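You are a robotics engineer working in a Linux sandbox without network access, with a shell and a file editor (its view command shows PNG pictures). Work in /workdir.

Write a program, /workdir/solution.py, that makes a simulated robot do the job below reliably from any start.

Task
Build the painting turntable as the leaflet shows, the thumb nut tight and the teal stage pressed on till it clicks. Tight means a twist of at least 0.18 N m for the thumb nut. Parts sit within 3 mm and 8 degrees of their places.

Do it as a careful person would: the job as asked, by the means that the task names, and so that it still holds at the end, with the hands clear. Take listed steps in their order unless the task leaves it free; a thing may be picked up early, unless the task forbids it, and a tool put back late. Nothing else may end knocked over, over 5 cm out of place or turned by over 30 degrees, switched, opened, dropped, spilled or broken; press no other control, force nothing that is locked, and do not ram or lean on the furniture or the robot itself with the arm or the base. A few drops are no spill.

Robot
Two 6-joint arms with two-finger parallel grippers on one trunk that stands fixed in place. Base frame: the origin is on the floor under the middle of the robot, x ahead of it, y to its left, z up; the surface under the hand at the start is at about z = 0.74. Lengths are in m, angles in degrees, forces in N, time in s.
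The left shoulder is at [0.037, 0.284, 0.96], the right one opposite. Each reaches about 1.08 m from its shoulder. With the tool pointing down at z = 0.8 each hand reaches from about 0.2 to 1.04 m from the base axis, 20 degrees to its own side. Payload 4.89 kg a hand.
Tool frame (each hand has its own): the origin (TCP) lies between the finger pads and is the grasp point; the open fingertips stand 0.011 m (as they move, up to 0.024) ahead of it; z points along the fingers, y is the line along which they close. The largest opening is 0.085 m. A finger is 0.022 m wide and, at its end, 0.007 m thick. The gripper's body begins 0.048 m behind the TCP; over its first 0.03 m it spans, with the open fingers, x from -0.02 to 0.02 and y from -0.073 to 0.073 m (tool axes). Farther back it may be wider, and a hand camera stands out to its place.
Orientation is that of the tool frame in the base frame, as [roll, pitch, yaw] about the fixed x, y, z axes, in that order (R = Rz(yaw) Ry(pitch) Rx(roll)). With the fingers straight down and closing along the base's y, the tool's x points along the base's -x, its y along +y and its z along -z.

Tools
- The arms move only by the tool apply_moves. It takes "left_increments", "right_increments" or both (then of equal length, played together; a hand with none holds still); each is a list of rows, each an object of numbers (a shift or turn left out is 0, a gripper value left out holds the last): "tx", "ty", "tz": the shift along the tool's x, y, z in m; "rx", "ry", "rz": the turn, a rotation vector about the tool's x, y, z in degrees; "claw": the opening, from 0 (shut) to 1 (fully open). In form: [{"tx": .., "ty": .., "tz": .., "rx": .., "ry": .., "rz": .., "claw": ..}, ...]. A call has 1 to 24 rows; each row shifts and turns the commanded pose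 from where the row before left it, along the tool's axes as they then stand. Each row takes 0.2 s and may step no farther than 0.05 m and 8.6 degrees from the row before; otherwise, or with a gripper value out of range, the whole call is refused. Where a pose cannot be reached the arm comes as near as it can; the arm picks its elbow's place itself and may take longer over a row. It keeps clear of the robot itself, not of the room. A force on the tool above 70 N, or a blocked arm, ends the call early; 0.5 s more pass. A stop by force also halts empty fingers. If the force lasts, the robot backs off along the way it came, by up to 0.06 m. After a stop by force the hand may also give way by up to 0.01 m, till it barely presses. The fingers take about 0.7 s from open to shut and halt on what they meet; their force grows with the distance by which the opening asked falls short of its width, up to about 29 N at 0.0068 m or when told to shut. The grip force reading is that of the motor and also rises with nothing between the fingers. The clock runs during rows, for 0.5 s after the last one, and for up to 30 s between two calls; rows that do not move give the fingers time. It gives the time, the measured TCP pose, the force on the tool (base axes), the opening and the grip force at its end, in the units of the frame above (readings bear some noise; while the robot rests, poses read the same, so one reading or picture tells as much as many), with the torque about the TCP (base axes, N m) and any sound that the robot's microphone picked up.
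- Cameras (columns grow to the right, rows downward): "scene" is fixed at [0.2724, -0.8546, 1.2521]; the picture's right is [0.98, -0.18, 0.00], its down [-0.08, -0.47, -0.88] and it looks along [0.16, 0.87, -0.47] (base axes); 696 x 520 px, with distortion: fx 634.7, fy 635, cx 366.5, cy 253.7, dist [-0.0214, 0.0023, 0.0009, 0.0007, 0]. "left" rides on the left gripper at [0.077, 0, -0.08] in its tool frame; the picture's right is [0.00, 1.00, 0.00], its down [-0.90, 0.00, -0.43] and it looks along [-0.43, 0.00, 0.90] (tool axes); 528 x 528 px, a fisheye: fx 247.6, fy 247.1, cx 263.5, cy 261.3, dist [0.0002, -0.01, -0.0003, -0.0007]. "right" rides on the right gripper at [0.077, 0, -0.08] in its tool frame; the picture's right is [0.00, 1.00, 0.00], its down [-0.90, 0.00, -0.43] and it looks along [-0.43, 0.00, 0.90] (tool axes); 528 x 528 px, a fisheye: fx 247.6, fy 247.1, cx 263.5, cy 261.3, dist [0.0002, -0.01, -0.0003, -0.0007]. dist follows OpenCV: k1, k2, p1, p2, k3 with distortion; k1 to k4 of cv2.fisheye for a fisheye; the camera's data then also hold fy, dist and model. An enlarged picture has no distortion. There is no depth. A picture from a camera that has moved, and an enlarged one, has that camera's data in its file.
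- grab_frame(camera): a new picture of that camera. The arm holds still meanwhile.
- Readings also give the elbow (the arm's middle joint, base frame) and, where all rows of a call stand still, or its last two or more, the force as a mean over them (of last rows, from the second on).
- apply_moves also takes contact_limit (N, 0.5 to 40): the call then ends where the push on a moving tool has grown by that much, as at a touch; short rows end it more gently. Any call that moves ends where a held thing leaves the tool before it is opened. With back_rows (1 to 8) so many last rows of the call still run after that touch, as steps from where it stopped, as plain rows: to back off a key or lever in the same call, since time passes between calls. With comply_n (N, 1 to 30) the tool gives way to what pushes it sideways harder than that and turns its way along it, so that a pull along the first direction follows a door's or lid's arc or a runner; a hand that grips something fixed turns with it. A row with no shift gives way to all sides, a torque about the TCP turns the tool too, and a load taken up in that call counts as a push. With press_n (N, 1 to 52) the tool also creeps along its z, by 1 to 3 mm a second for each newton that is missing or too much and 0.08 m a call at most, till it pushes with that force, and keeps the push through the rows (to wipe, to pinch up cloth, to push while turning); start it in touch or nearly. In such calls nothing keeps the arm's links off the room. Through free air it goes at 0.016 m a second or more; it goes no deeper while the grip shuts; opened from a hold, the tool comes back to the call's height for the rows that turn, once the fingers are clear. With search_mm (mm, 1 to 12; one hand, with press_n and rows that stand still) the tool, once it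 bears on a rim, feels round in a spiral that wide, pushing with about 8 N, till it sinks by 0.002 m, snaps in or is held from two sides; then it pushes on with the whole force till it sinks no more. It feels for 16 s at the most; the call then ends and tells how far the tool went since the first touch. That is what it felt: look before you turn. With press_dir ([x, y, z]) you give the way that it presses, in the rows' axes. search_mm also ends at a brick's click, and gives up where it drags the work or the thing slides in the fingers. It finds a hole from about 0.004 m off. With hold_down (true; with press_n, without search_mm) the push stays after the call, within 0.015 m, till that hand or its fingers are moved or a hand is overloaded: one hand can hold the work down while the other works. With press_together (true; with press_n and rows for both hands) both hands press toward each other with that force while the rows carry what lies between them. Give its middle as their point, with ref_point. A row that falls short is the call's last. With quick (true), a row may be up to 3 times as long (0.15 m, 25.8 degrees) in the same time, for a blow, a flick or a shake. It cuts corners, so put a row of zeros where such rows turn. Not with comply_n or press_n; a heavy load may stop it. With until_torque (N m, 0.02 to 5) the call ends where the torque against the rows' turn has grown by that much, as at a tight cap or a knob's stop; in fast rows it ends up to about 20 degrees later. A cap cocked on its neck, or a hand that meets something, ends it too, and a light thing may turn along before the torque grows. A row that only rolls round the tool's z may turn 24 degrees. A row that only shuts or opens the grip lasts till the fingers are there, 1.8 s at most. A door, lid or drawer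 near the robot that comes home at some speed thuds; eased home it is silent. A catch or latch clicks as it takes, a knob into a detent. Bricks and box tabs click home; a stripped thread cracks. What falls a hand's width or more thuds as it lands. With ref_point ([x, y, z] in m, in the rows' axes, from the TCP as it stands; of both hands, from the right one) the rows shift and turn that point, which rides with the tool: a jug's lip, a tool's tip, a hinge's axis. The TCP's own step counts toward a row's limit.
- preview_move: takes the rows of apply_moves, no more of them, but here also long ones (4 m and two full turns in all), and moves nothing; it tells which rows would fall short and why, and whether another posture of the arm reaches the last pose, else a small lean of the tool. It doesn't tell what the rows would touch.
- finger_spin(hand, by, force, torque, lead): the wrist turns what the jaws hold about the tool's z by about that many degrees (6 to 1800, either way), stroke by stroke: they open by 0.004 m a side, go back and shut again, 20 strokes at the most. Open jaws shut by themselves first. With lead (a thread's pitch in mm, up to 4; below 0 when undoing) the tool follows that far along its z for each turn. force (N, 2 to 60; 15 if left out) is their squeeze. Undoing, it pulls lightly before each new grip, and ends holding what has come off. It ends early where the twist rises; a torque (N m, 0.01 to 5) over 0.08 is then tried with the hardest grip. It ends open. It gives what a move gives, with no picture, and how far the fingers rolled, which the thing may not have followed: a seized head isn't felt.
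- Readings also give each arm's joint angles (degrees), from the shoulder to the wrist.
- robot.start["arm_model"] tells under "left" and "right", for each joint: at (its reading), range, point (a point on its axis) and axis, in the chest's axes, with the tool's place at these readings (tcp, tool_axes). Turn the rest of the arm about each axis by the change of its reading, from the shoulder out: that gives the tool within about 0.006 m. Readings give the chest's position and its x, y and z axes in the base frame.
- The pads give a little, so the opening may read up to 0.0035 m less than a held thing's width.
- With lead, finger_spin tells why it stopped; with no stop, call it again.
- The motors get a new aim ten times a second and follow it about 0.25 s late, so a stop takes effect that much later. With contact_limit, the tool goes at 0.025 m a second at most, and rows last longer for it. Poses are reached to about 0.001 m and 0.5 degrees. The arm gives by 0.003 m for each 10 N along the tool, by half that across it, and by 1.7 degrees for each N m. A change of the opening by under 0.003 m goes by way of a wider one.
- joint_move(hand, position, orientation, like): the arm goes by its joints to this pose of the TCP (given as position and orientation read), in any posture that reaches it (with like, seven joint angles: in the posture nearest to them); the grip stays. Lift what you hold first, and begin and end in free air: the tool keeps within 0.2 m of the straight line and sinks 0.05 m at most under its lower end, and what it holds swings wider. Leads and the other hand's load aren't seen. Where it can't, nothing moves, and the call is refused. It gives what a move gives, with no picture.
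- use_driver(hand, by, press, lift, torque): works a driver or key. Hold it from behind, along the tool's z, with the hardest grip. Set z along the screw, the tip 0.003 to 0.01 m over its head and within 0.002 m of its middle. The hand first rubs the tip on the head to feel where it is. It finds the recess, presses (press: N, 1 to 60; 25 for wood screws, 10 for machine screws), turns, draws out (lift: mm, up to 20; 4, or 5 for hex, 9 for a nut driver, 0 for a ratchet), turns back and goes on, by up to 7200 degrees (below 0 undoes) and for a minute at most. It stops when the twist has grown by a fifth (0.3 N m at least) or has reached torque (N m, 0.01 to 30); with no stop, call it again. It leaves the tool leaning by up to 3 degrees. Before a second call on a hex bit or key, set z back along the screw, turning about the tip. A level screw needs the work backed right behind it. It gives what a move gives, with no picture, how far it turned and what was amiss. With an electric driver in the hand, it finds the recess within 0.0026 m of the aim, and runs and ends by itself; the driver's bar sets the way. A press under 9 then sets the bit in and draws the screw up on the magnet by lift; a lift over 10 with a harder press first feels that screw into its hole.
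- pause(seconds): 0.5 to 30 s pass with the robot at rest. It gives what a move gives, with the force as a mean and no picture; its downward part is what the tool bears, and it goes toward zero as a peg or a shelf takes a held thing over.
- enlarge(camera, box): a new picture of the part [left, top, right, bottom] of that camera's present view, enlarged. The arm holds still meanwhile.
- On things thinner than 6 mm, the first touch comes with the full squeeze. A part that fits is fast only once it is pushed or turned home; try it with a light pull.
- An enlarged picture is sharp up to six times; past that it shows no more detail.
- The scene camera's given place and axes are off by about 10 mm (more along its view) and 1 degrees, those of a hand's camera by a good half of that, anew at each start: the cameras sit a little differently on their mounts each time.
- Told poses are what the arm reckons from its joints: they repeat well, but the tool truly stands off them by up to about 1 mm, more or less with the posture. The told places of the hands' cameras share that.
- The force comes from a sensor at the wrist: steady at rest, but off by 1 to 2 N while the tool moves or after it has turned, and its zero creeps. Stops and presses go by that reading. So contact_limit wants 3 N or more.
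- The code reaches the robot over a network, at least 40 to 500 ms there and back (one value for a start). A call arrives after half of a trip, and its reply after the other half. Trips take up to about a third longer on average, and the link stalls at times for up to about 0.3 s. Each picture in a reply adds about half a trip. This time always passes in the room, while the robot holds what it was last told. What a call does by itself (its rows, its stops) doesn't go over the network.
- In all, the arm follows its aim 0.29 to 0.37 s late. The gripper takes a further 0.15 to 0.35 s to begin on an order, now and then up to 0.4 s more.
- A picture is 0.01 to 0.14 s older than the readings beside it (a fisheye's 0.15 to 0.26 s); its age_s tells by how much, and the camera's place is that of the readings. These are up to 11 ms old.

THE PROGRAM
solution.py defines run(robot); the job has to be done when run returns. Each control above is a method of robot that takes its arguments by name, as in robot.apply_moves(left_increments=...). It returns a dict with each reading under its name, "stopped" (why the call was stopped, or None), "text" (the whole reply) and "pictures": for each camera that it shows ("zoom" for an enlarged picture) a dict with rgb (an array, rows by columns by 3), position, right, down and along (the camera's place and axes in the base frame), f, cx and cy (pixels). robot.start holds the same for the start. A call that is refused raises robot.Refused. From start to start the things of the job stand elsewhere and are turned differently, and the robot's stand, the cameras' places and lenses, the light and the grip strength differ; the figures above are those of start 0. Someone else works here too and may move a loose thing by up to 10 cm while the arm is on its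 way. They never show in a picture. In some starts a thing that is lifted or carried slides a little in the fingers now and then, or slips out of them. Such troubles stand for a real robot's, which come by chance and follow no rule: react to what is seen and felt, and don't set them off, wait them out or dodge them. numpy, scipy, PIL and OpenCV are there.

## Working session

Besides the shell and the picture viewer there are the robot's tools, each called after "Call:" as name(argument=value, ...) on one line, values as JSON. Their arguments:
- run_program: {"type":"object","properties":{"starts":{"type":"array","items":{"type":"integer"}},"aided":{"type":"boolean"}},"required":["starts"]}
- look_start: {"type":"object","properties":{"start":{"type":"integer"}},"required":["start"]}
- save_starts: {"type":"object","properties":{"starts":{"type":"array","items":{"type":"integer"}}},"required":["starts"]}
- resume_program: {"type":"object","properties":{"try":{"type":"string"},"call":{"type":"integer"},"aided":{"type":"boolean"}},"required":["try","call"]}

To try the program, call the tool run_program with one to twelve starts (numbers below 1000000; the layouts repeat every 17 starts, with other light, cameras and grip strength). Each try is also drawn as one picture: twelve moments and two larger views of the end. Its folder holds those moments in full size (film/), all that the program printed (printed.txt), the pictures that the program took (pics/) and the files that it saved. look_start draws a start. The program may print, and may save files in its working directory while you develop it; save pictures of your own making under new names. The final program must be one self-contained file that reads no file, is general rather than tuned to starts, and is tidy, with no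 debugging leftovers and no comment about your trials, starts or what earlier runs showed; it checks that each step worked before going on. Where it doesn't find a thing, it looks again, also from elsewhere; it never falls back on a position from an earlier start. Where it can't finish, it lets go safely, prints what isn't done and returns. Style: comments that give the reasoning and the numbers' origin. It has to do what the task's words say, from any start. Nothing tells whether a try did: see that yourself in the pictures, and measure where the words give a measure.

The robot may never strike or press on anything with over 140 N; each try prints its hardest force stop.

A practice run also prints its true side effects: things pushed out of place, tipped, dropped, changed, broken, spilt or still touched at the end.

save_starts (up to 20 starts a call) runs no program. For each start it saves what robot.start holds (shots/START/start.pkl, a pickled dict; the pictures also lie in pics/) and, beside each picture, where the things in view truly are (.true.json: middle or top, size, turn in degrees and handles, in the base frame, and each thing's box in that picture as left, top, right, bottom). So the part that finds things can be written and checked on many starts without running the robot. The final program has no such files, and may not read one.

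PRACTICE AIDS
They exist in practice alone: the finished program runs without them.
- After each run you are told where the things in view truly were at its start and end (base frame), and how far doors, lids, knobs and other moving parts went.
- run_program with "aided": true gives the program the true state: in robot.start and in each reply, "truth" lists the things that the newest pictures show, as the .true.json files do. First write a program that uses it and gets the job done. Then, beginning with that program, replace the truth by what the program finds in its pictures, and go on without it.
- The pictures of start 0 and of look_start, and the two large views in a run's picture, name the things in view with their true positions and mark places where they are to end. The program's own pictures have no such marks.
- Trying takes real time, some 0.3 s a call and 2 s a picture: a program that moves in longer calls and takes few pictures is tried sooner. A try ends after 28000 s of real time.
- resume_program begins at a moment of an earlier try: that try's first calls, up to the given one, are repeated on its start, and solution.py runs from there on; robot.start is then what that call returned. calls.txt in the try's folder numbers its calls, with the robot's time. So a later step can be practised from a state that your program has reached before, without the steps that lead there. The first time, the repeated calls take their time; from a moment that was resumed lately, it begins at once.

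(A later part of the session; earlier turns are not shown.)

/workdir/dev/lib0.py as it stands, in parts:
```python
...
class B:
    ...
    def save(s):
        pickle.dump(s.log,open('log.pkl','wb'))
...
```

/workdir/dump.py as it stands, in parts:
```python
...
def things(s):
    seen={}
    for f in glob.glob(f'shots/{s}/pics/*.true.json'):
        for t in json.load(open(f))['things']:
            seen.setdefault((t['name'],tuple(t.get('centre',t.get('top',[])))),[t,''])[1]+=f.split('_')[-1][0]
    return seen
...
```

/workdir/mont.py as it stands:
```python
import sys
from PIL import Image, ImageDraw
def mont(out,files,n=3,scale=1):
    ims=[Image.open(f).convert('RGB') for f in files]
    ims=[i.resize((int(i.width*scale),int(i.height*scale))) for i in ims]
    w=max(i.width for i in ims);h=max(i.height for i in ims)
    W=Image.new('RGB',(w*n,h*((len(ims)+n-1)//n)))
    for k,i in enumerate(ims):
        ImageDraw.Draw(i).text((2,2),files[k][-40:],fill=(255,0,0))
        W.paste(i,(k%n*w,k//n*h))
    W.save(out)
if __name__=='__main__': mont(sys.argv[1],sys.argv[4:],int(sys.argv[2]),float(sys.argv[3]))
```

View /workdir/start0/pics/000_scene.png

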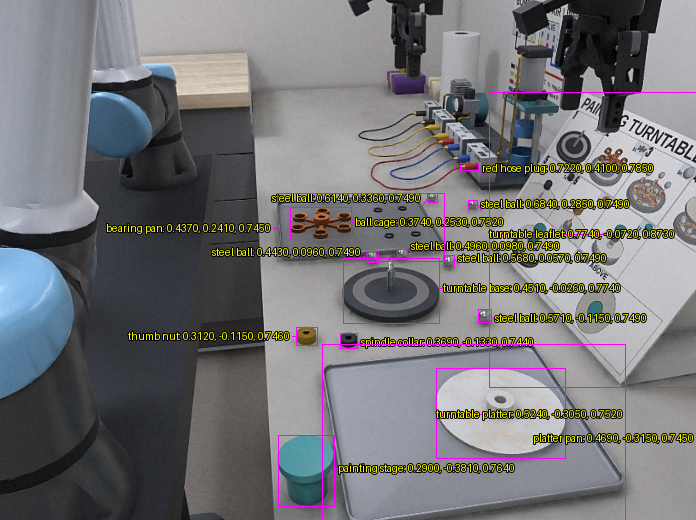

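```bash
cd /workdir && python3 mont.py m1.png 3 1 shots/0/pics/*left.png shots/0/pics/*right.png shots/3/pics/*left.png shots/3/pics/*right.png shots/7/pics/*left.png shots/7/pics/*right.png && python3 - <<'E'
import pickle,dump
for s in range(17):
    d=pickle.load(open(f'shots/{s}/start.pkl','rb'))
    print('==',s,d['left_position'],d['left_orientation'],d['right_position'],d['right_orientation'],d['pictures']['scene']['position'].round(2) if hasattr(d['pictures']['scene']['position'],'round') else d['pictures']['scene']['position'])
    out=[]
    for k,(t,c) in sorted(dump.things(s).items()):
        if 'size' not in t: continue
        n=t['name'].split()[-1]
        if n in('cage','ball','base','platter','collar','nut','stage','leaflet'):
            out.append(f"{n[:4]}({t['centre'][0]:.2f},{t['centre'][1]:.2f})"+(f"y{t['yaw']}" if 'leaf' in t['name'] else ''))
    print(' '.join(out))
E
```

```text
== 0 [0.5214, 0.2056, 1.0444] [180.0, 0.0, 179.9] [0.6331, -0.2052, 1.0725] [180.0, 0.0, 180.0] [ 0.27 -0.85  1.25]
cage(0.37,0.25) stag(0.29,-0.38) coll(0.37,-0.13) ball(0.44,0.10) ball(0.50,0.10) ball(0.57,0.06) ball(0.57,-0.12) ball(0.61,0.34) ball(0.68,0.28) nut(0.31,-0.12) base(0.45,-0.03) leaf(0.77,-0.07)y-87.0 plat(0.52,-0.30)
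== 1 [0.5473, 0.226, 1.0202] [180.0, 0.0, 179.8] [0.5338, -0.1703, 1.0281] [180.0, 0.0, -180.0] [0.06 0.77 1.09]
cage(0.45,0.27) stag(0.41,-0.31) coll(0.34,-0.14) ball(0.34,0.07) ball(0.34,-0.02) ball(0.35,-0.07) ball(0.44,0.08) ball(0.59,0.31) ball(0.59,0.33) nut(0.56,-0.51) base(0.54,-0.04) leaf(0.81,-0.05)y-99.0 plat(0.57,-0.30)
== 2 [0.6695, 0.1982, 0.9865] [-180.0, 0.0, 180.0] [0.5149, -0.2981, 1.0791] [-180.0, -0.1, 180.0] [0.06 0.78 1.28]
cage(0.35,0.27) stag(0.30,-0.49) coll(0.33,-0.15) ball(0.24,0.04) ball(0.28,0.03) ball(0.41,0.08) ball(0.46,0.37) ball(0.54,0.08) ball(0.63,0.33) nut(0.27,-0.04) base(0.46,-0.07) leaf(0.70,-0.11)y-88.0 plat(0.47,-0.30)
== 3 [0.6583, 0.2882, 1.0894] [180.0, 0.0, 180.0] [0.6435, -0.2972, 1.0437] [-179.9, 0.1, 179.9] [0.26 0.81 1.25]
cage(0.54,0.31) stag(0.40,-0.16) coll(0.63,-0.18) ball(0.46,0.17) ball(0.60,0.42) ball(0.67,0.20) ball(0.70,-0.00) ball(0.72,0.27) ball(0.76,0.40) nut(0.42,0.10) base(0.59,0.00) leaf(0.85,-0.03)y-95.0 plat(0.62,-0.32)
== 4 [0.6283, 0.4105, 1.045] [180.0, 0.0, -180.0] [0.5839, -0.2292, 1.0325] [180.0, 0.1, 179.9] [0.26 0.82 1.16]
cage(0.54,0.22) stag(0.40,-0.44) coll(0.72,-0.01) ball(0.58,0.33) ball(0.67,0.35) ball(0.68,0.20) ball(0.68,0.27) ball(0.72,0.18) ball(0.74,0.28) nut(0.39,-0.31) base(0.50,-0.04) plat(0.62,-0.35)
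== 5 [0.544, 0.1358, 1.0706] [180.0, 0.0, -179.9] [0.4783, -0.2923, 1.0819] [-180.0, 0.0, 180.0] [0.26 0.72 1.17]
cage(0.43,0.16) stag(0.29,-0.45) coll(0.38,-0.21) ball(0.30,-0.15) ball(0.36,-0.12) ball(0.38,0.04) ball(0.46,-0.03) ball(0.53,0.25) ball(0.64,0.22) nut(0.30,-0.36) base(0.51,-0.15) leaf(0.78,-0.19)y-102.0 plat(0.53,-0.45)
== 6 [0.5317, 0.1761, 1.0622] [180.0, 0.0, -180.0] [0.5511, -0.2758, 0.9897] [-180.0, 0.0, 180.0] [0.05 0.73 1.15]
cage(0.49,0.17) stag(0.40,-0.44) coll(0.45,-0.11) ball(0.43,-0.06) ball(0.46,0.03) ball(0.56,0.20) ball(0.60,0.02) ball(0.66,0.09) ball(0.69,0.34) nut(0.39,-0.27) base(0.59,-0.11) leaf(0.84,0.00)y-86.0 plat(0.59,-0.40)
== 7 [0.5818, 0.223, 1.0193] [-180.0, 0.1, -180.0] [0.5391, -0.2663, 1.007] [-180.0, 0.0, -180.0] [0.19 0.88 1.21]
cage(0.39,0.23) stag(0.35,-0.30) coll(0.30,-0.11) ball(0.34,0.06) ball(0.47,0.12) ball(0.53,0.39) ball(0.55,0.31) ball(0.56,0.10) ball(0.61,0.06) nut(0.29,-0.19) base(0.49,-0.05) leaf(0.74,0.01)y-89.0 plat(0.52,-0.30)
== 8 [0.5257, 0.1944, 1.0538] [-180.0, 0.0, -180.0] [0.5189, -0.2128, 1.0122] [179.9, 0.0, 180.0] [ 0.13 -0.96  1.14]
cage(0.35,0.29) stag(0.35,-0.48) coll(0.28,-0.17) ball(0.24,0.17) ball(0.42,0.15) ball(0.47,0.01) ball(0.48,0.34) ball(0.51,0.02) ball(0.62,0.30) nut(0.24,-0.43) base(0.33,-0.03) leaf(0.72,0.03)y-77.0 plat(0.44,-0.28)
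== 9 [0.6344, 0.2635, 1.0769] [179.9, -0.1, 180.0] [0.6219, -0.2453, 0.9879] [180.0, 0.0, 180.0] [ 0.07 -0.96  1.14]
cage(0.42,0.17) stag(0.37,-0.47) coll(0.33,-0.10) ball(0.32,0.09) ball(0.41,0.30) ball(0.51,0.28) ball(0.59,0.02) ball(0.65,0.25) ball(0.65,0.16) nut(0.30,-0.44) base(0.52,-0.12) leaf(0.75,-0.05)y-91.0 plat(0.54,-0.41)
== 10 [0.6945, 0.3808, 1.0077] [180.0, 0.0, 180.0] [0.525, -0.1966, 1.0612] [180.0, 0.0, -180.0] [-0.   -0.77  1.22]
cage(0.38,0.25) stag(0.29,-0.13) coll(0.60,-0.11) ball(0.36,0.10) ball(0.38,0.02) ball(0.51,0.13) ball(0.55,0.23) ball(0.60,-0.04) ball(0.61,0.08) nut(0.48,-0.36) base(0.48,0.01) plat(0.52,-0.26)
== 11 [0.6373, 0.2801, 1.02] [180.0, 0.1, -180.0] [0.5828, -0.307, 1.0901] [180.0, 0.0, 180.0] [0.21 0.72 1.13]
cage(0.63,0.23) stag(0.57,-0.17) coll(0.54,-0.24) ball(0.65,0.05) ball(0.67,0.12) ball(0.73,0.21) ball(0.76,0.28) ball(0.76,0.09) ball(0.93,0.24) nut(0.58,-0.07) base(0.74,-0.11) plat(0.76,-0.32)
== 12 [0.6214, 0.2065, 1.0829] [180.0, 0.0, -179.9] [0.6131, -0.3433, 1.0452] [-180.0, 0.0, 180.0] [ 0.04 -0.79  1.23]
cage(0.48,0.19) stag(0.51,-0.32) coll(0.68,-0.20) ball(0.44,0.10) ball(0.47,0.01) ball(0.56,-0.21) ball(0.64,0.15) ball(0.64,0.09) ball(0.74,0.20) nut(0.39,-0.43) base(0.60,-0.09) plat(0.63,-0.36)
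== 13 [0.6715, 0.197, 0.9893] [180.0, 0.0, 180.0] [0.5931, -0.4047, 0.9951] [-180.0, 0.0, 180.0] [0.32 0.7  1.21]
cage(0.33,0.05) stag(0.29,-0.53) coll(0.31,-0.11) ball(0.24,-0.14) ball(0.42,0.19) ball(0.43,0.05) ball(0.47,0.00) ball(0.47,-0.07) ball(0.50,0.18) nut(0.43,-0.37) base(0.44,-0.21) leaf(0.72,-0.22)y-100.0 plat(0.47,-0.49)
== 14 [0.5276, 0.1886, 1.04] [-180.0, 0.1, 180.0] [0.6459, -0.3275, 1.0652] [-180.0, 0.0, 180.0] [ 0.03 -0.95  1.08]
cage(0.44,0.23) stag(0.34,-0.37) coll(0.40,-0.51) ball(0.35,0.01) ball(0.40,-0.08) ball(0.41,0.07) ball(0.48,0.33) ball(0.64,0.05) ball(0.66,0.21) nut(0.42,-0.27) base(0.57,-0.06) leaf(0.82,-0.02)y-86.0 plat(0.57,-0.30)
== 15 [0.5111, 0.3156, 1.0744] [180.0, -0.1, -180.0] [0.6233, -0.2109, 1.0495] [-179.9, -0.1, 180.0] [ 0.02 -0.83  1.21]
cage(0.32,0.35) stag(0.30,-0.25) coll(0.40,-0.42) ball(0.26,0.13) ball(0.42,0.24) ball(0.42,0.37) ball(0.46,0.20) ball(0.54,-0.01) ball(0.55,0.14) nut(0.26,-0.08) base(0.40,0.03) leaf(0.72,-0.07)y-82.0 plat(0.48,-0.29)
== 16 [0.5547, 0.0797, 1.0242] [180.0, 0.0, 180.0] [0.5307, -0.2875, 1.0496] [-180.0, 0.0, 180.0] [0.23 0.84 1.15]
cage(0.33,0.20) stag(0.38,-0.49) coll(0.26,-0.29) ball(0.35,0.35) ball(0.47,0.39) ball(0.48,0.17) ball(0.56,-0.13) ball(0.56,0.18) ball(0.63,0.18) nut(0.43,-0.41) base(0.33,-0.03) leaf(0.70,-0.08)y-93.0 plat(0.47,-0.30)
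```

View /workdir/m1.png

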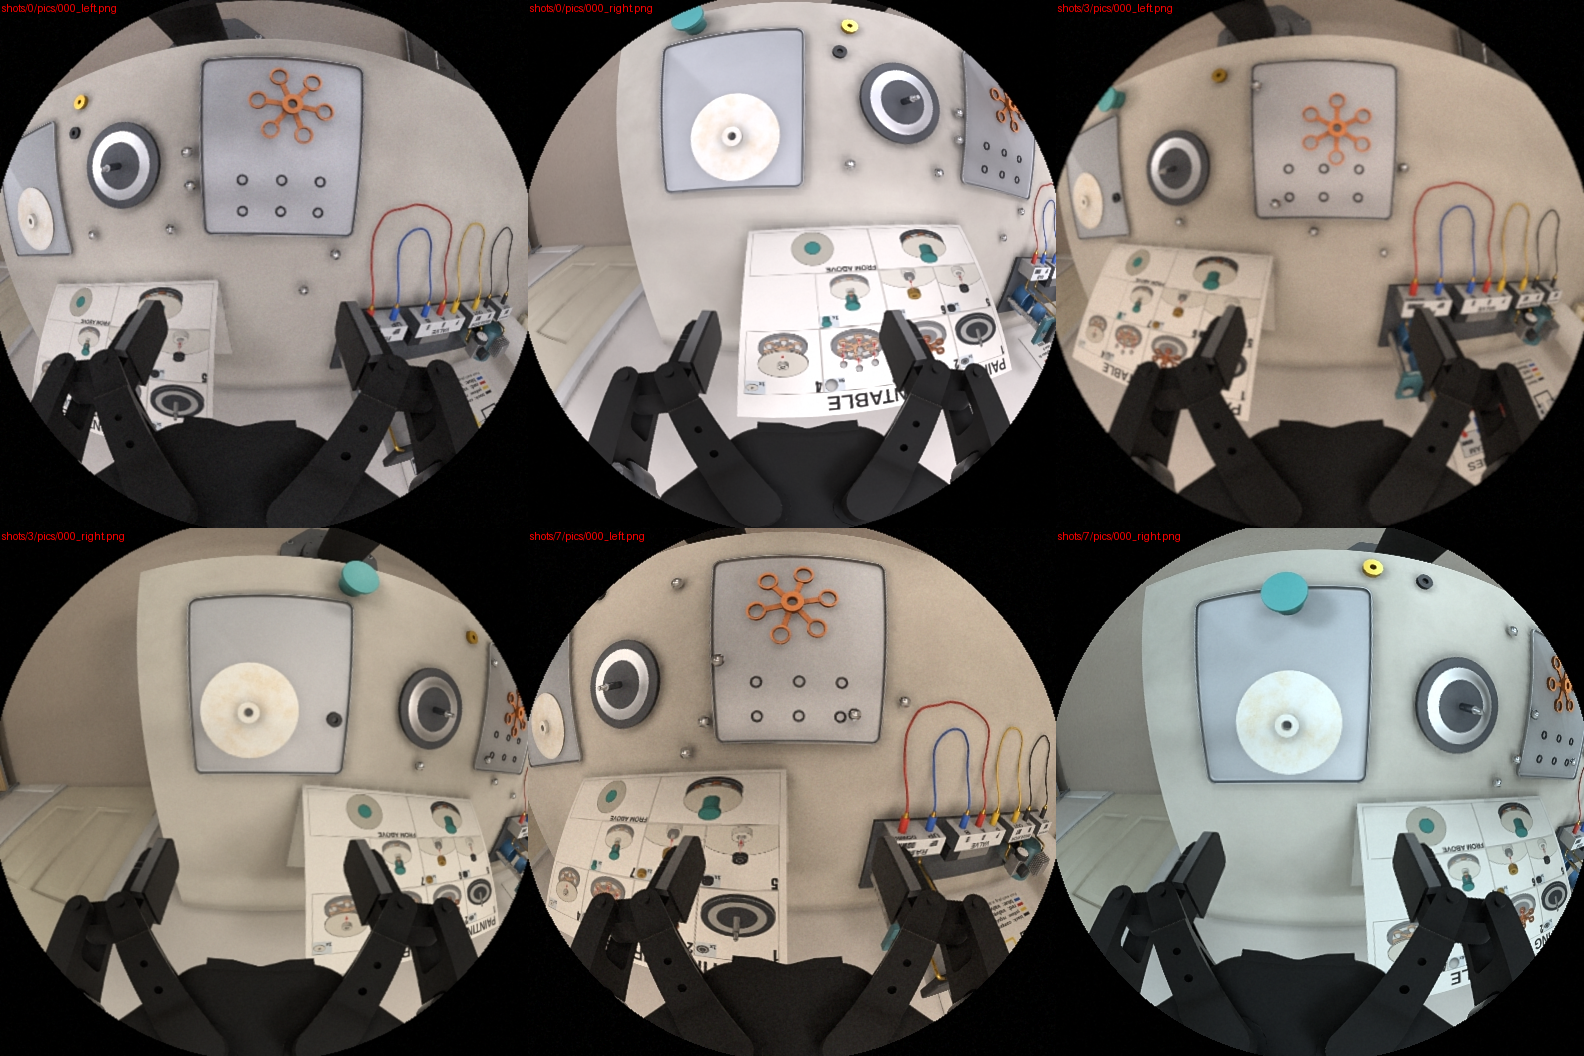

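```bash
cd /workdir && cat > dev/ml.py <<'E'
import pickle,sys
from PIL import Image,ImageDraw
def montage(out,ims,labels,n=4,size=396):
    W=Image.new('RGB',(size*n,size*((len(ims)+n-1)//n)))
    for k,(i,l) in enumerate(zip(ims,labels)):
        i=Image.fromarray(i) if not isinstance(i,Image.Image) else i
        s=size/max(i.size); i=i.convert('RGB').resize((int(i.width*s),int(i.height*s)),Image.LANCZOS)
        ImageDraw.Draw(i).text((2,2),l,fill=(255,0,0)); W.paste(i,(k%n*size,k//n*size))
    W.save(out)
E
python3 - <<'E'
import pickle,sys
sys.path.insert(0,'dev')
from ml import montage
for r in ('003','005','006','007','008','009','010'):
    L=pickle.load(open(f'runs/{r}_start14/log.pkl','rb'))
    print(r,[(i,e['tag'],e['cam'][0]) for i,e in enumerate(L)])
E
```

```text
003 [(0, 'grip0.085', 's'), (1, 'own0.085', 'r'), (2, 'grip0.06', 's'), (3, 'own0.06', 'r'), (4, 'grip0.04', 's'), (5, 'own0.04', 'r'), (6, 'grip0.028', 's'), (7, 'own0.028', 'r'), (8, 'grip0.019', 's'), (9, 'own0.019', 'r'), (10, 'grip0', 's'), (11, 'own0', 'r'), (12, 'side', 's'), (13, 'cal', 'l'), (14, 'cal', 'l'), (15, 'cal', 'l'), (16, 'cal', 'l'), (17, 'cal', 'l'), (18, 'cal', 'l'), (19, 'cal', 'l'), (20, 'cal', 'l'), (21, 'cal', 'l'), (22, 'cal', 'l'), (23, 'cal', 'l'), (24, 'spindle', 'l'), (25, 'cage', 'l'), (26, 'cages', 's'), (27, 'platter', 'r'), (28, 'platters', 's'), (29, 'collar', 'r'), (30, 'collars', 's'), (31, 'nut', 'r'), (32, 'nuts', 's'), (33, 'stage', 'r'), (34, 'stages', 's')]
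005 [(0, 'wide', 'r'), (1, 'cal', 'r'), (2, 'cal', 'r'), (3, 'cal', 'r'), (4, 'cal', 'r'), (5, 'wide', 'l'), (6, 'cal', 'l'), (7, 'cal', 'l'), (8, 'cal', 'l'), (9, 'cal', 'l'), (10, 'cage', 'l'), (11, 'cage_pre', 'l'), (12, 'cage_grip', 'l'), (13, 'cage_over', 'l'), (14, 'cage_over2', 'l'), (15, 'cage_on', 's'), (16, 'cage_done', 'l')]
006 [(0, 'ball', 'l'), (1, 'ball_over', 'l'), (2, 'ball_low', 'l'), (3, 'ball_in', 's'), (4, 'ball', 'l'), (5, 'ball_over', 'l'), (6, 'ball_low', 'l'), (7, 'ball_in', 's'), (8, 'ball', 'l'), (9, 'ball_over', 'l'), (10, 'ball_low', 'l'), (11, 'ball', 'l'), (12, 'ball_over', 'l'), (13, 'ball_low', 'l'), (14, 'ball', 'l'), (15, 'ball_over', 'l'), (16, 'ball_low', 'l'), (17, 'ball', 'l'), (18, 'ball_over', 'l'), (19, 'ball_low', 'l'), (20, 'balls_done', 'l'), (21, 'balls_done_s', 's')]
007 [(0, 'platter', 'r'), (1, 'platter_grip', 'r'), (2, 'platter_held', 'r'), (3, 'platter_peek', 'r'), (4, 'platter_wide', 'r'), (5, 'platter_over', 'r'), (6, 'platter_on', 's'), (7, 'platter_done', 'r'), (8, 'collar', 'r'), (9, 'collar_grip', 'r'), (10, 'collar_wide', 'r'), (11, 'collar_over', 'r'), (12, 'collar_on', 's'), (13, 'collar_done', 'r'), (14, 'nut', 'r'), (15, 'nut_grip', 'r'), (16, 'nut_wide', 'r'), (17, 'nut_over', 'r'), (18, 'nut_on', 's')]
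008 [(0, 'turntable platter', 'r'), (1, 'turntable platter', 'r'), (2, 'turntable platter_grip', 'r'), (3, 'turntable platter_held', 'r'), (4, 'turntable platter_peek', 'r'), (5, 'turntable platter_wide', 'r'), (6, 'turntable platter_over', 'r'), (7, 'turntable platter_on', 's'), (8, 'turntable platter_done', 'r'), (9, 'collar', 'r'), (10, 'collar_grip', 'r'), (11, 'collar_wide', 'r'), (12, 'collar_over', 'r'), (13, 'collar_on', 's'), (14, 'collar_done', 'r'), (15, 'nut', 'r'), (16, 'nut_grip', 'r'), (17, 'nut_wide', 'r'), (18, 'nut_over', 'r'), (19, 'nut_on', 's'), (20, 'spun', 's'), (21, 'spun', 's'), (22, 'spun', 's')]
009 [(0, 'collar_s', 's'), (1, 'collar_wide', 'r'), (2, 'collar_over', 'r'), (3, 'collar_on', 's'), (4, 'collar_done', 'r'), (5, 'nut_s', 's'), (6, 'nut_wide', 'r'), (7, 'nut_over', 'r'), (8, 'nut_on', 's'), (9, 'spun', 's'), (10, 'spun', 's'), (11, 'spun', 's')]
010 [(0, 'collar_over', 'r'), (1, 'collar_on', 's'), (2, 'collar_done', 'r'), (3, 'nut_over', 'r'), (4, 'nut_on', 's'), (5, 'spun', 's'), (6, 'spun', 's'), (7, 'spun', 's'), (8, 'nut_done', 'r'), (9, 'stage_pre', 'r'), (10, 'stage_wide', 'r'), (11, 'stage_over', 'r'), (12, 'stage_on', 's'), (13, 'pressed', 's'), (14, 'stage_done', 'r')]
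```

```bash
cd /workdir && python3 - <<'E'
import pickle,sys
sys.path.insert(0,'dev')
from ml import montage
S=[('005',5),('005',6),('005',10),('005',11),('005',13),('005',16),('006',0),('006',1),('006',8),('006',20),('008',1),('008',3),('008',4),('008',5),('008',8),('008',9),('008',11),('010',0),('010',2),('010',3)]
ims=[];lab=[]
for r,i in S:
    e=pickle.load(open(f'runs/{r}_start14/log.pkl','rb'))[i]
    ims.append(e['pic']['rgb']);lab.append(f"{r}.{i} {e['tag']} f{e['pic']['f']:.0f} z{e['state'][e['cam']+'_position'][2]}")
montage('m1.png',ims,lab,5,360)
E
```

```text
(no output)
```

View /workdir/m1.png

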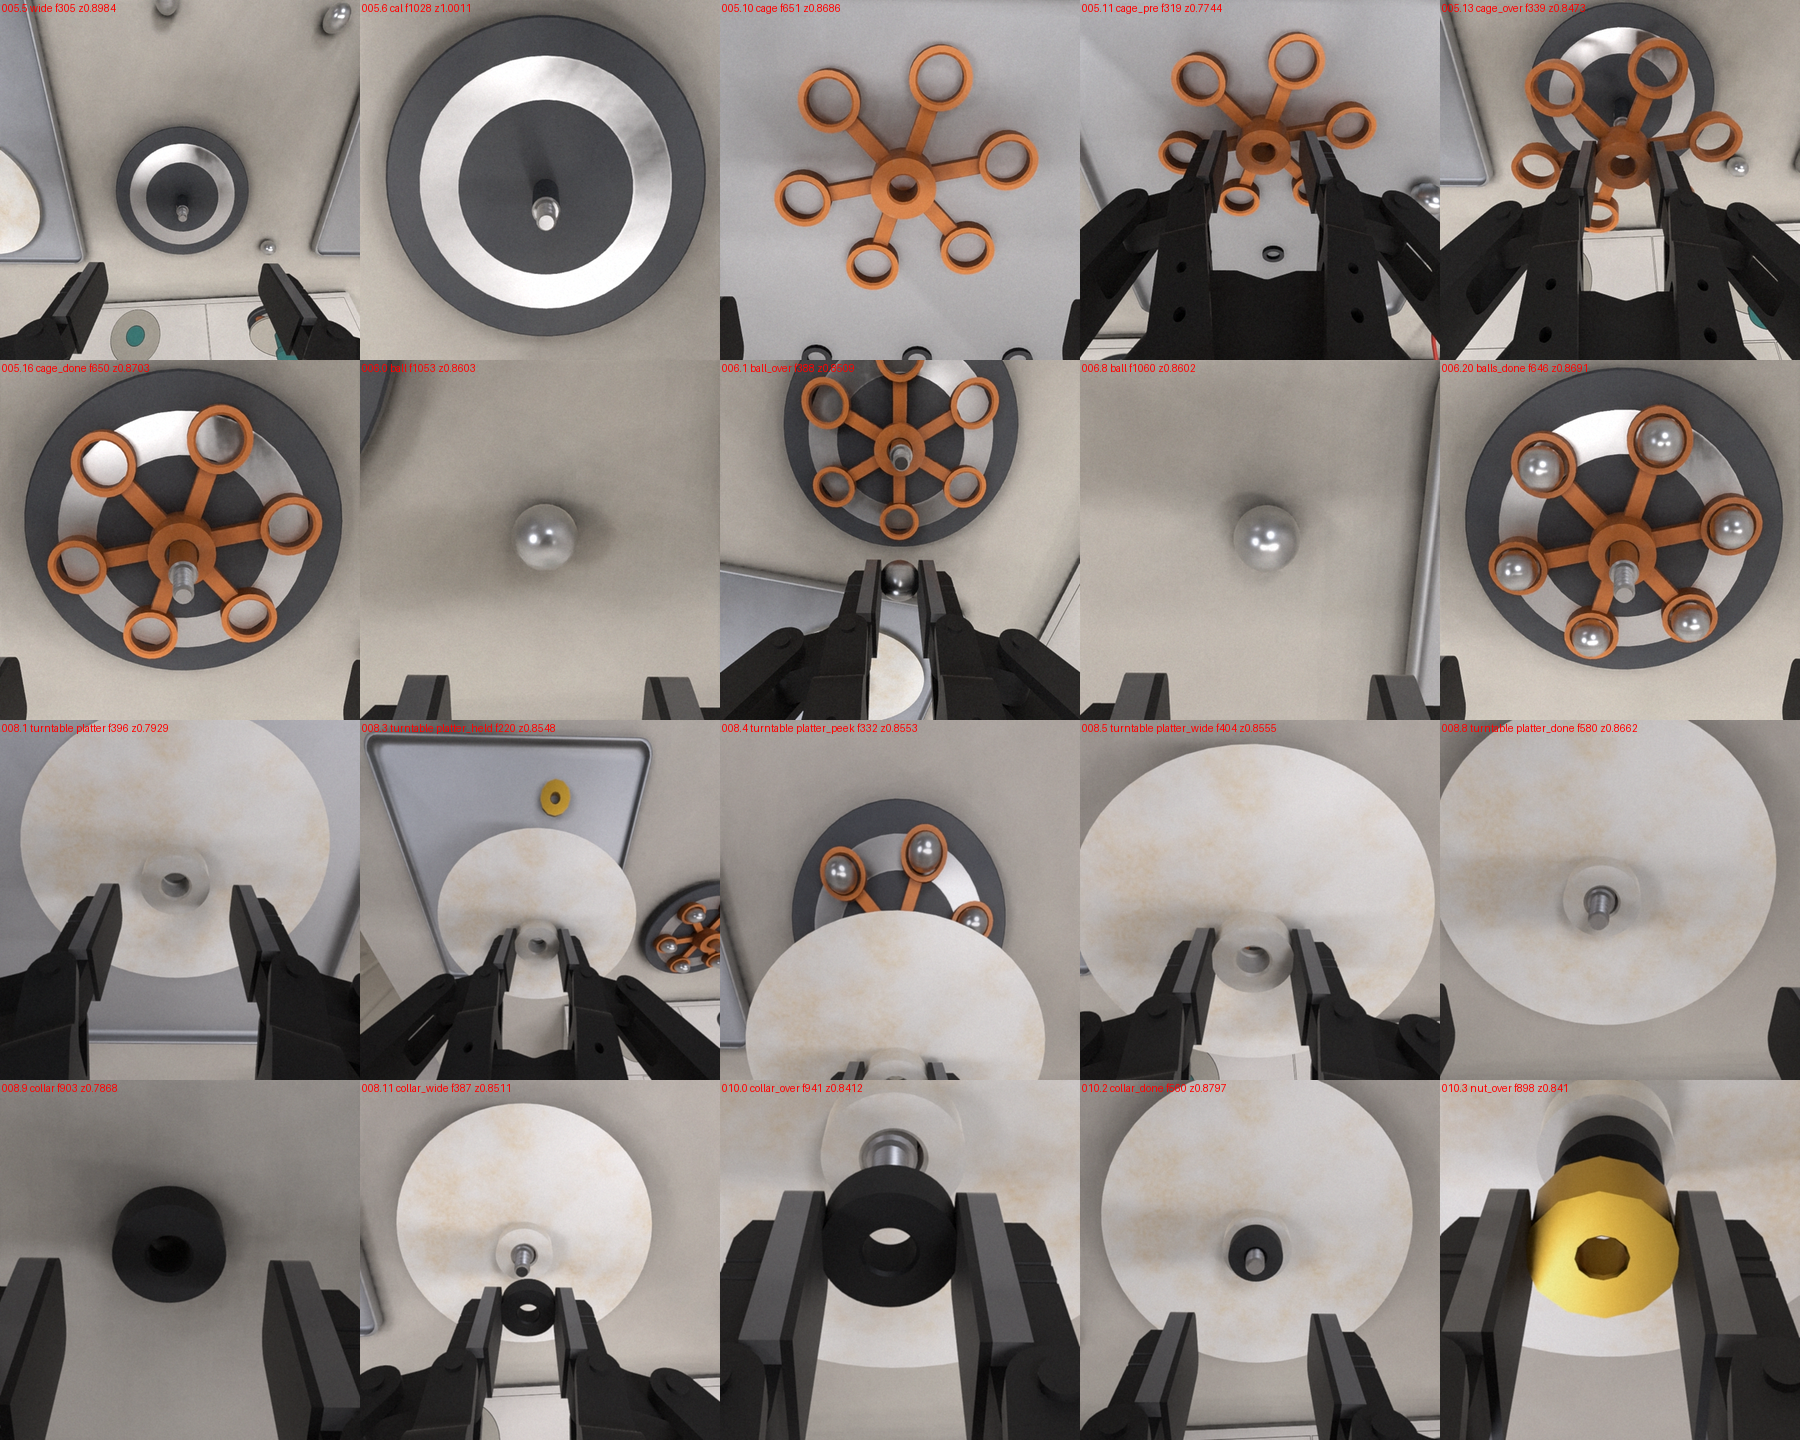

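```bash
cd /workdir && python3 - <<'E'
import pickle,dump,numpy as np
for k,(t,c) in sorted(dump.things(0).items()): print(c,{a:b for a,b in t.items() if a!='box'})
for s in range(17):
    T=[t for t,c in dump.things(s).values()]
    L=[t for t in T if 'leaflet' in t['name']]
    oth=[(t['name'][:14],np.round(t['centre'],2).tolist()) for t in T if 'centre' in t and not any(w in t['name'] for w in('ball','base','platter','collar','nut','stage','leaflet','pan'))]
    if not L: print(s,'no leaflet',oth); continue
    L=L[0];a=np.radians(L['yaw']+90);R=np.array([[np.cos(a),np.sin(a)],[-np.sin(a),np.cos(a)]])
    o=[]
    for t in T:
        n=t['name'].split()[-1]
        if n in('cage','ball','base','platter','collar','nut','stage'):
            q=R@(np.array(t['centre'][:2])-L['centre'][:2]); u=q[0]+.097; v=abs(q[1])-.21
            if np.hypot(min(u,0),max(v,0))<.125: o.append(f"{n} u{u:.3f} v{v:.3f}")
    print(s,o,oth[:3])
E
cat runs/005_start14/calls.txt | head -30; python3 - <<'E'
import pickle
L=pickle.load(open('/workdir/runs/005_start14/log.pkl','rb'))
for e in L[:10]: print(e['tag'],e['box'],e['state'][e['cam']+'_position'],e['state'][e['cam']+'_orientation'],{k:v for k,v in e['pic'].items() if k in('f','cx','cy','age_s')})
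print(L[0]['state'].keys())
E
```

```text
srl {'name': 'ball cage', 'centre': [0.374, 0.253, 0.752], 'size': [0.127, 0.113, 0.017], 'yaw': -158.0, 'tilt': 0, 'foot_top_z': [0.744, 0.761]}
srl {'name': 'bearing pan', 'centre': [0.437, 0.241, 0.745], 'size': [0.25, 0.29, 0.011], 'yaw': -91.0, 'tilt': 0, 'foot_top_z': [0.74, 0.751]}
srl {'name': 'painting stage', 'centre': [0.29, -0.381, 0.764], 'size': [0.056, 0.056, 0.048], 'yaw': 73.0, 'tilt': 0, 'foot_top_z': [0.74, 0.788]}
srl {'name': 'platter pan', 'centre': [0.469, -0.315, 0.745], 'size': [0.25, 0.29, 0.011], 'yaw': -90.0, 'tilt': 0, 'foot_top_z': [0.74, 0.751]}
srl {'name': 'red hose plug', 'centre': [0.722, 0.41, 0.785], 'size': [0.015, 0.015, 0.05], 'yaw': -90.0, 'tilt': 90, 'foot_top_z': [0.777, 0.793]}
srl {'name': 'spindle collar', 'centre': [0.369, -0.133, 0.744], 'size': [0.024, 0.024, 0.009], 'yaw': -17.0, 'tilt': 0, 'foot_top_z': [0.74, 0.749]}
srl {'name': 'steel ball', 'centre': [0.443, 0.096, 0.749], 'size': [0.019, 0.019, 0.019], 'yaw': 110.0, 'tilt': 0, 'foot_top_z': [0.74, 0.759]}
srl {'name': 'steel ball', 'centre': [0.496, 0.098, 0.749], 'size': [0.019, 0.019, 0.019], 'yaw': -23.0, 'tilt': 0, 'foot_top_z': [0.74, 0.759]}
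srl {'name': 'steel ball', 'centre': [0.568, 0.057, 0.749], 'size': [0.019, 0.019, 0.019], 'yaw': -69.0, 'tilt': 65, 'foot_top_z': [0.736, 0.763]}
srl {'name': 'steel ball', 'centre': [0.571, -0.115, 0.749], 'size': [0.019, 0.019, 0.019], 'yaw': 145.0, 'tilt': 0, 'foot_top_z': [0.74, 0.759]}
srl {'name': 'steel ball', 'centre': [0.614, 0.336, 0.749], 'size': [0.019, 0.019, 0.019], 'yaw': -114.0, 'tilt': 0, 'foot_top_z': [0.74, 0.759]}
srl {'name': 'steel ball', 'centre': [0.684, 0.285, 0.749], 'size': [0.019, 0.019, 0.019], 'yaw': -135.0, 'tilt': 0, 'foot_top_z': [0.74, 0.759]}
srl {'name': 'thumb nut', 'centre': [0.312, -0.115, 0.746], 'size': [0.028, 0.028, 0.012], 'yaw': -107.0, 'tilt': 0, 'foot_top_z': [0.74, 0.752]}
srl {'name': 'turntable base', 'centre': [0.451, -0.026, 0.774], 'size': [0.15, 0.15, 0.069], 'yaw': 93.0, 'tilt': 0, 'foot_top_z': [0.74, 0.809]}
srl {'name': 'turntable leaflet', 'centre': [0.774, -0.072, 0.873], 'size': [0.42, 0.193, 0.265], 'yaw': -87.0, 'tilt': 0, 'foot_top_z': [0.74, 1.005]}
srl {'name': 'turntable platter', 'centre': [0.524, -0.305, 0.752], 'size': [0.15, 0.15, 0.017], 'yaw': -90.0, 'tilt': 0, 'foot_top_z': [0.744, 0.761]}
0 ['ball u-0.102 v-0.070', 'ball u-0.108 v-0.178'] [('red hose plug', [0.72, 0.41, 0.78])]
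1 [] [('red hose plug', [0.77, 0.41, 0.78])]
2 ['ball u-0.061 v-0.016'] [('red hose plug', [0.67, 0.41, 0.78]), ('blue hose plug', [0.67, 0.46, 0.78])]
3 ['ball u-0.105 v0.001', 'ball u-0.058 v0.073', 'ball u-0.060 v-0.201', 'collar u-0.114 v-0.033'] [('red hose plug', [0.82, 0.46, 0.78])]
4 no leaflet [('red air hose', [0.69, 0.5, 0.75]), ('blue air hose', [0.73, 0.5, 0.76]), ('red hose plug', [0.82, 0.41, 0.78])]
5 [] [('red hose plug', [0.72, 0.31, 0.78])]
6 ['ball u-0.074 v-0.107'] [('red hose plug', [0.82, 0.36, 0.78])]
7 ['ball u-0.081 v-0.120', 'ball u-0.034 v-0.158'] [('red hose plug', [0.72, 0.41, 0.78])]
8 ['ball u0.060 v0.080', 'ball u-0.112 v-0.166'] [('red hose plug', [0.67, 0.41, 0.78])]
9 ['ball u-0.068 v-0.141', 'ball u-0.009 v-0.001', 'ball u-0.011 v0.090'] [('red hose plug', [0.72, 0.36, 0.78]), ('blue hose plug', [0.72, 0.42, 0.78])]
10 no leaflet [('red hose plug', [0.72, 0.46, 0.78]), ('blue hose plug', [0.72, 0.52, 0.78]), ('blue hose plug', [0.72, 0.6, 0.78]), ('blue air hose', [0.63, 0.56, 0.76])]
11 no leaflet [('red air hose', [0.84, 0.45, 0.75]), ('blue air hose', [0.88, 0.46, 0.76])]
12 no leaflet [('red hose plug', [0.82, 0.36, 0.78]), ('blue hose plug', [0.82, 0.42, 0.78])]
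13 [] [('red hose plug', [0.67, 0.26, 0.78]), ('blue hose plug', [0.67, 0.32, 0.78]), ('blue hose plug', [0.67, 0.4, 0.78])]
14 ['ball u-0.086 v-0.128', 'ball u-0.051 v0.027'] [('red hose plug', [0.77, 0.41, 0.78])]
15 ['ball u-0.036 v0.021', 'ball u-0.074 v-0.119'] [('red hose plug', [0.67, 0.46, 0.78])]
16 ['ball u0.012 v0.054', 'ball u-0.047 v-0.152', 'ball u-0.057 v0.048', 'platter u-0.120 v0.024'] [('red hose plug', [0.67, 0.41, 0.78])]
1 2.0 s apply_moves
2 4.5 s apply_moves
3 4.6 s enlarge
4 7.1 s apply_moves
5 7.2 s enlarge
6 8.8 s apply_moves
7 8.9 s enlarge
8 13.2 s apply_moves
9 13.3 s enlarge
10 15.9 s apply_moves
11 15.9 s enlarge
12 17.3 s apply_moves
13 19.2 s apply_moves
14 20.1 s apply_moves
15 21.0 s apply_moves
16 23.5 s apply_moves
17 24.4 s apply_moves
18 25.9 s apply_moves
19 28.0 s apply_moves
20 31.1 s apply_moves
21 31.1 s enlarge
22 33.7 s apply_moves
23 33.8 s enlarge
24 35.3 s apply_moves
25 35.4 s enlarge
26 39.7 s apply_moves
27 39.8 s enlarge
28 42.4 s apply_moves
29 42.5 s enlarge
30 43.8 s apply_moves
wide [118, 86, 410, 379] [0.5709, -0.062, 0.8998] [-179.8, 0.0, 180.0] {'f': 308.2, 'cx': 262.5, 'cy': 330.7, 'age_s': 0.241}
cal [205, 152, 321, 268] [0.5706, -0.0626, 0.9993] [179.9, -0.1, -109.8] {'f': 1030.8, 'cx': 266.3, 'cy': 499.1, 'age_s': 0.221}
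cal [174, 152, 354, 332] [0.5718, -0.0611, 0.8706] [179.9, 0.3, -110.0] {'f': 644.3, 'cx': 262.1, 'cy': 325.1, 'age_s': 0.249}
cal [174, 153, 354, 333] [0.571, -0.0622, 0.8705] [180.0, 0.2, 109.8] {'f': 645.0, 'cx': 262.1, 'cy': 322.1, 'age_s': 0.247}
cal [173, 155, 354, 335] [0.5706, -0.0623, 0.8694] [179.9, -0.1, -179.9] {'f': 643.4, 'cx': 263.8, 'cy': 315.4, 'age_s': 0.25}
wide [116, 86, 410, 380] [0.571, -0.0618, 0.8984] [179.9, 0.0, 180.0] {'f': 305.1, 'cx': 265.1, 'cy': 329.2, 'age_s': 0.172}
cal [205, 150, 321, 266] [0.5708, -0.0614, 1.0011] [180.0, 0.0, -109.9] {'f': 1027.6, 'cx': 266.0, 'cy': 507.6, 'age_s': 0.175}
cal [174, 154, 354, 334] [0.5713, -0.0619, 0.8695] [180.0, 0.0, -110.0] {'f': 646.3, 'cx': 262.3, 'cy': 318.9, 'age_s': 0.199}
cal [174, 154, 354, 334] [0.5712, -0.0621, 0.8698] [-179.8, 0.0, 110.0] {'f': 646.3, 'cx': 262.3, 'cy': 318.9, 'age_s': 0.184}
cal [174, 154, 354, 334] [0.5712, -0.0622, 0.8698] [-179.9, 0.1, -180.0] {'f': 646.3, 'cx': 262.3, 'cy': 318.9, 'age_s': 0.198}
dict_keys(['stopped', 'time', 'left_position', 'left_orientation', 'left_contact_force', 'left_torque', 'left_opening', 'left_gripper_force', 'left_joint angles', 'left_elbow', 'right_position', 'right_orientation', 'right_contact_force', 'right_torque', 'right_opening', 'right_gripper_force', 'right_joint angles', 'right_elbow', 'chest position', 'chest axes', 'arm_model', "left joints allow a turn about the tool's z of", "right joints allow a turn about the tool's z of"])
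```

```bash
cd /workdir && python3 - <<'E'
import pickle,sys,numpy as np,cv2
sys.path.insert(0,'dev')
from ml import montage
d=pickle.load(open('shots/9/start.pkl','rb'))
P=d['pictures']
d2=pickle.load(open('shots/7/start.pkl','rb'))['pictures']
print({k:v for k,v in P['left'].items() if k!='rgb'})
print({k:v for k,v in P['scene'].items() if k!='rgb'})
montage('m1.png',[P['left']['rgb'],P['scene']['rgb'],P['right']['rgb'],d2['scene']['rgb']],['']*4,2,800)
print(d['arm_model']['left'])
E
```

```text
{'position': array([0.5578, 0.2642, 1.1568]), 'right': array([-1.0e-04,  1.0e+00,  1.2e-03]), 'down': array([ 9.033e-01, -3.000e-04,  4.290e-01]), 'along': array([ 0.429 ,  0.0012, -0.9033]), 'f': 247.6, 'cx': 263.5, 'cy': 261.3, 'fy': 247.1, 'dist': array([ 0.0002, -0.01  , -0.0003, -0.0007]), 'model': 'fisheye', 'age_s': 0.258}
{'position': array([ 0.0653, -0.9598,  1.1447]), 'right': array([ 0.8575, -0.5145,  0.    ]), 'down': array([-0.1667, -0.2779, -0.946 ]), 'along': array([ 0.4868,  0.8112, -0.324 ]), 'f': 701.9, 'cx': 366.5, 'cy': 253.7, 'fy': 702.3, 'dist': array([-0.0214,  0.0023,  0.0009,  0.0007,  0.    ]), 'model': 'radial', 'age_s': 0.035}
{'at': [2.25, 12.56, 0.0, 85.61, 98.1, 90.07, 2.28], 'range': [[-170.0, 170.0], [-95.0, 112.0], [0.0, 0.0], [2.0, 164.0], [-66.0, 273.0], [-170.0, 170.0], [-175.0, 175.0]], 'point': [[0.06, 0.42, 0.0], [0.0546, 0.2821, 0.0], [0.0546, 0.2821, 0.0], [0.1521, 0.4094, 0.4148], [0.5398, 0.3942, 0.3591], [0.5348, 0.2673, 0.3591], [0.6346, 0.2635, 0.259]], 'axis': [[0.0, 0.0, -1.0], [0.0392, 0.9992, 0.0], [0.0, 0.0, 0.0], [0.0392, 0.9992, 0.0], [-0.0392, -0.9992, 0.0], [0.9992, -0.0392, -0.0013], [0.0012, -0.0012, 1.0]], 'slides': [False, False, False, False, False, False, False], 'tcp': [0.6345, 0.2636, 0.1169], 'tool_axes': [[-1.0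, -0.0006, 0.0012], [-0.0006, 1.0, 0.0012], [-0.0012, 0.0012, -1.0]]}
```

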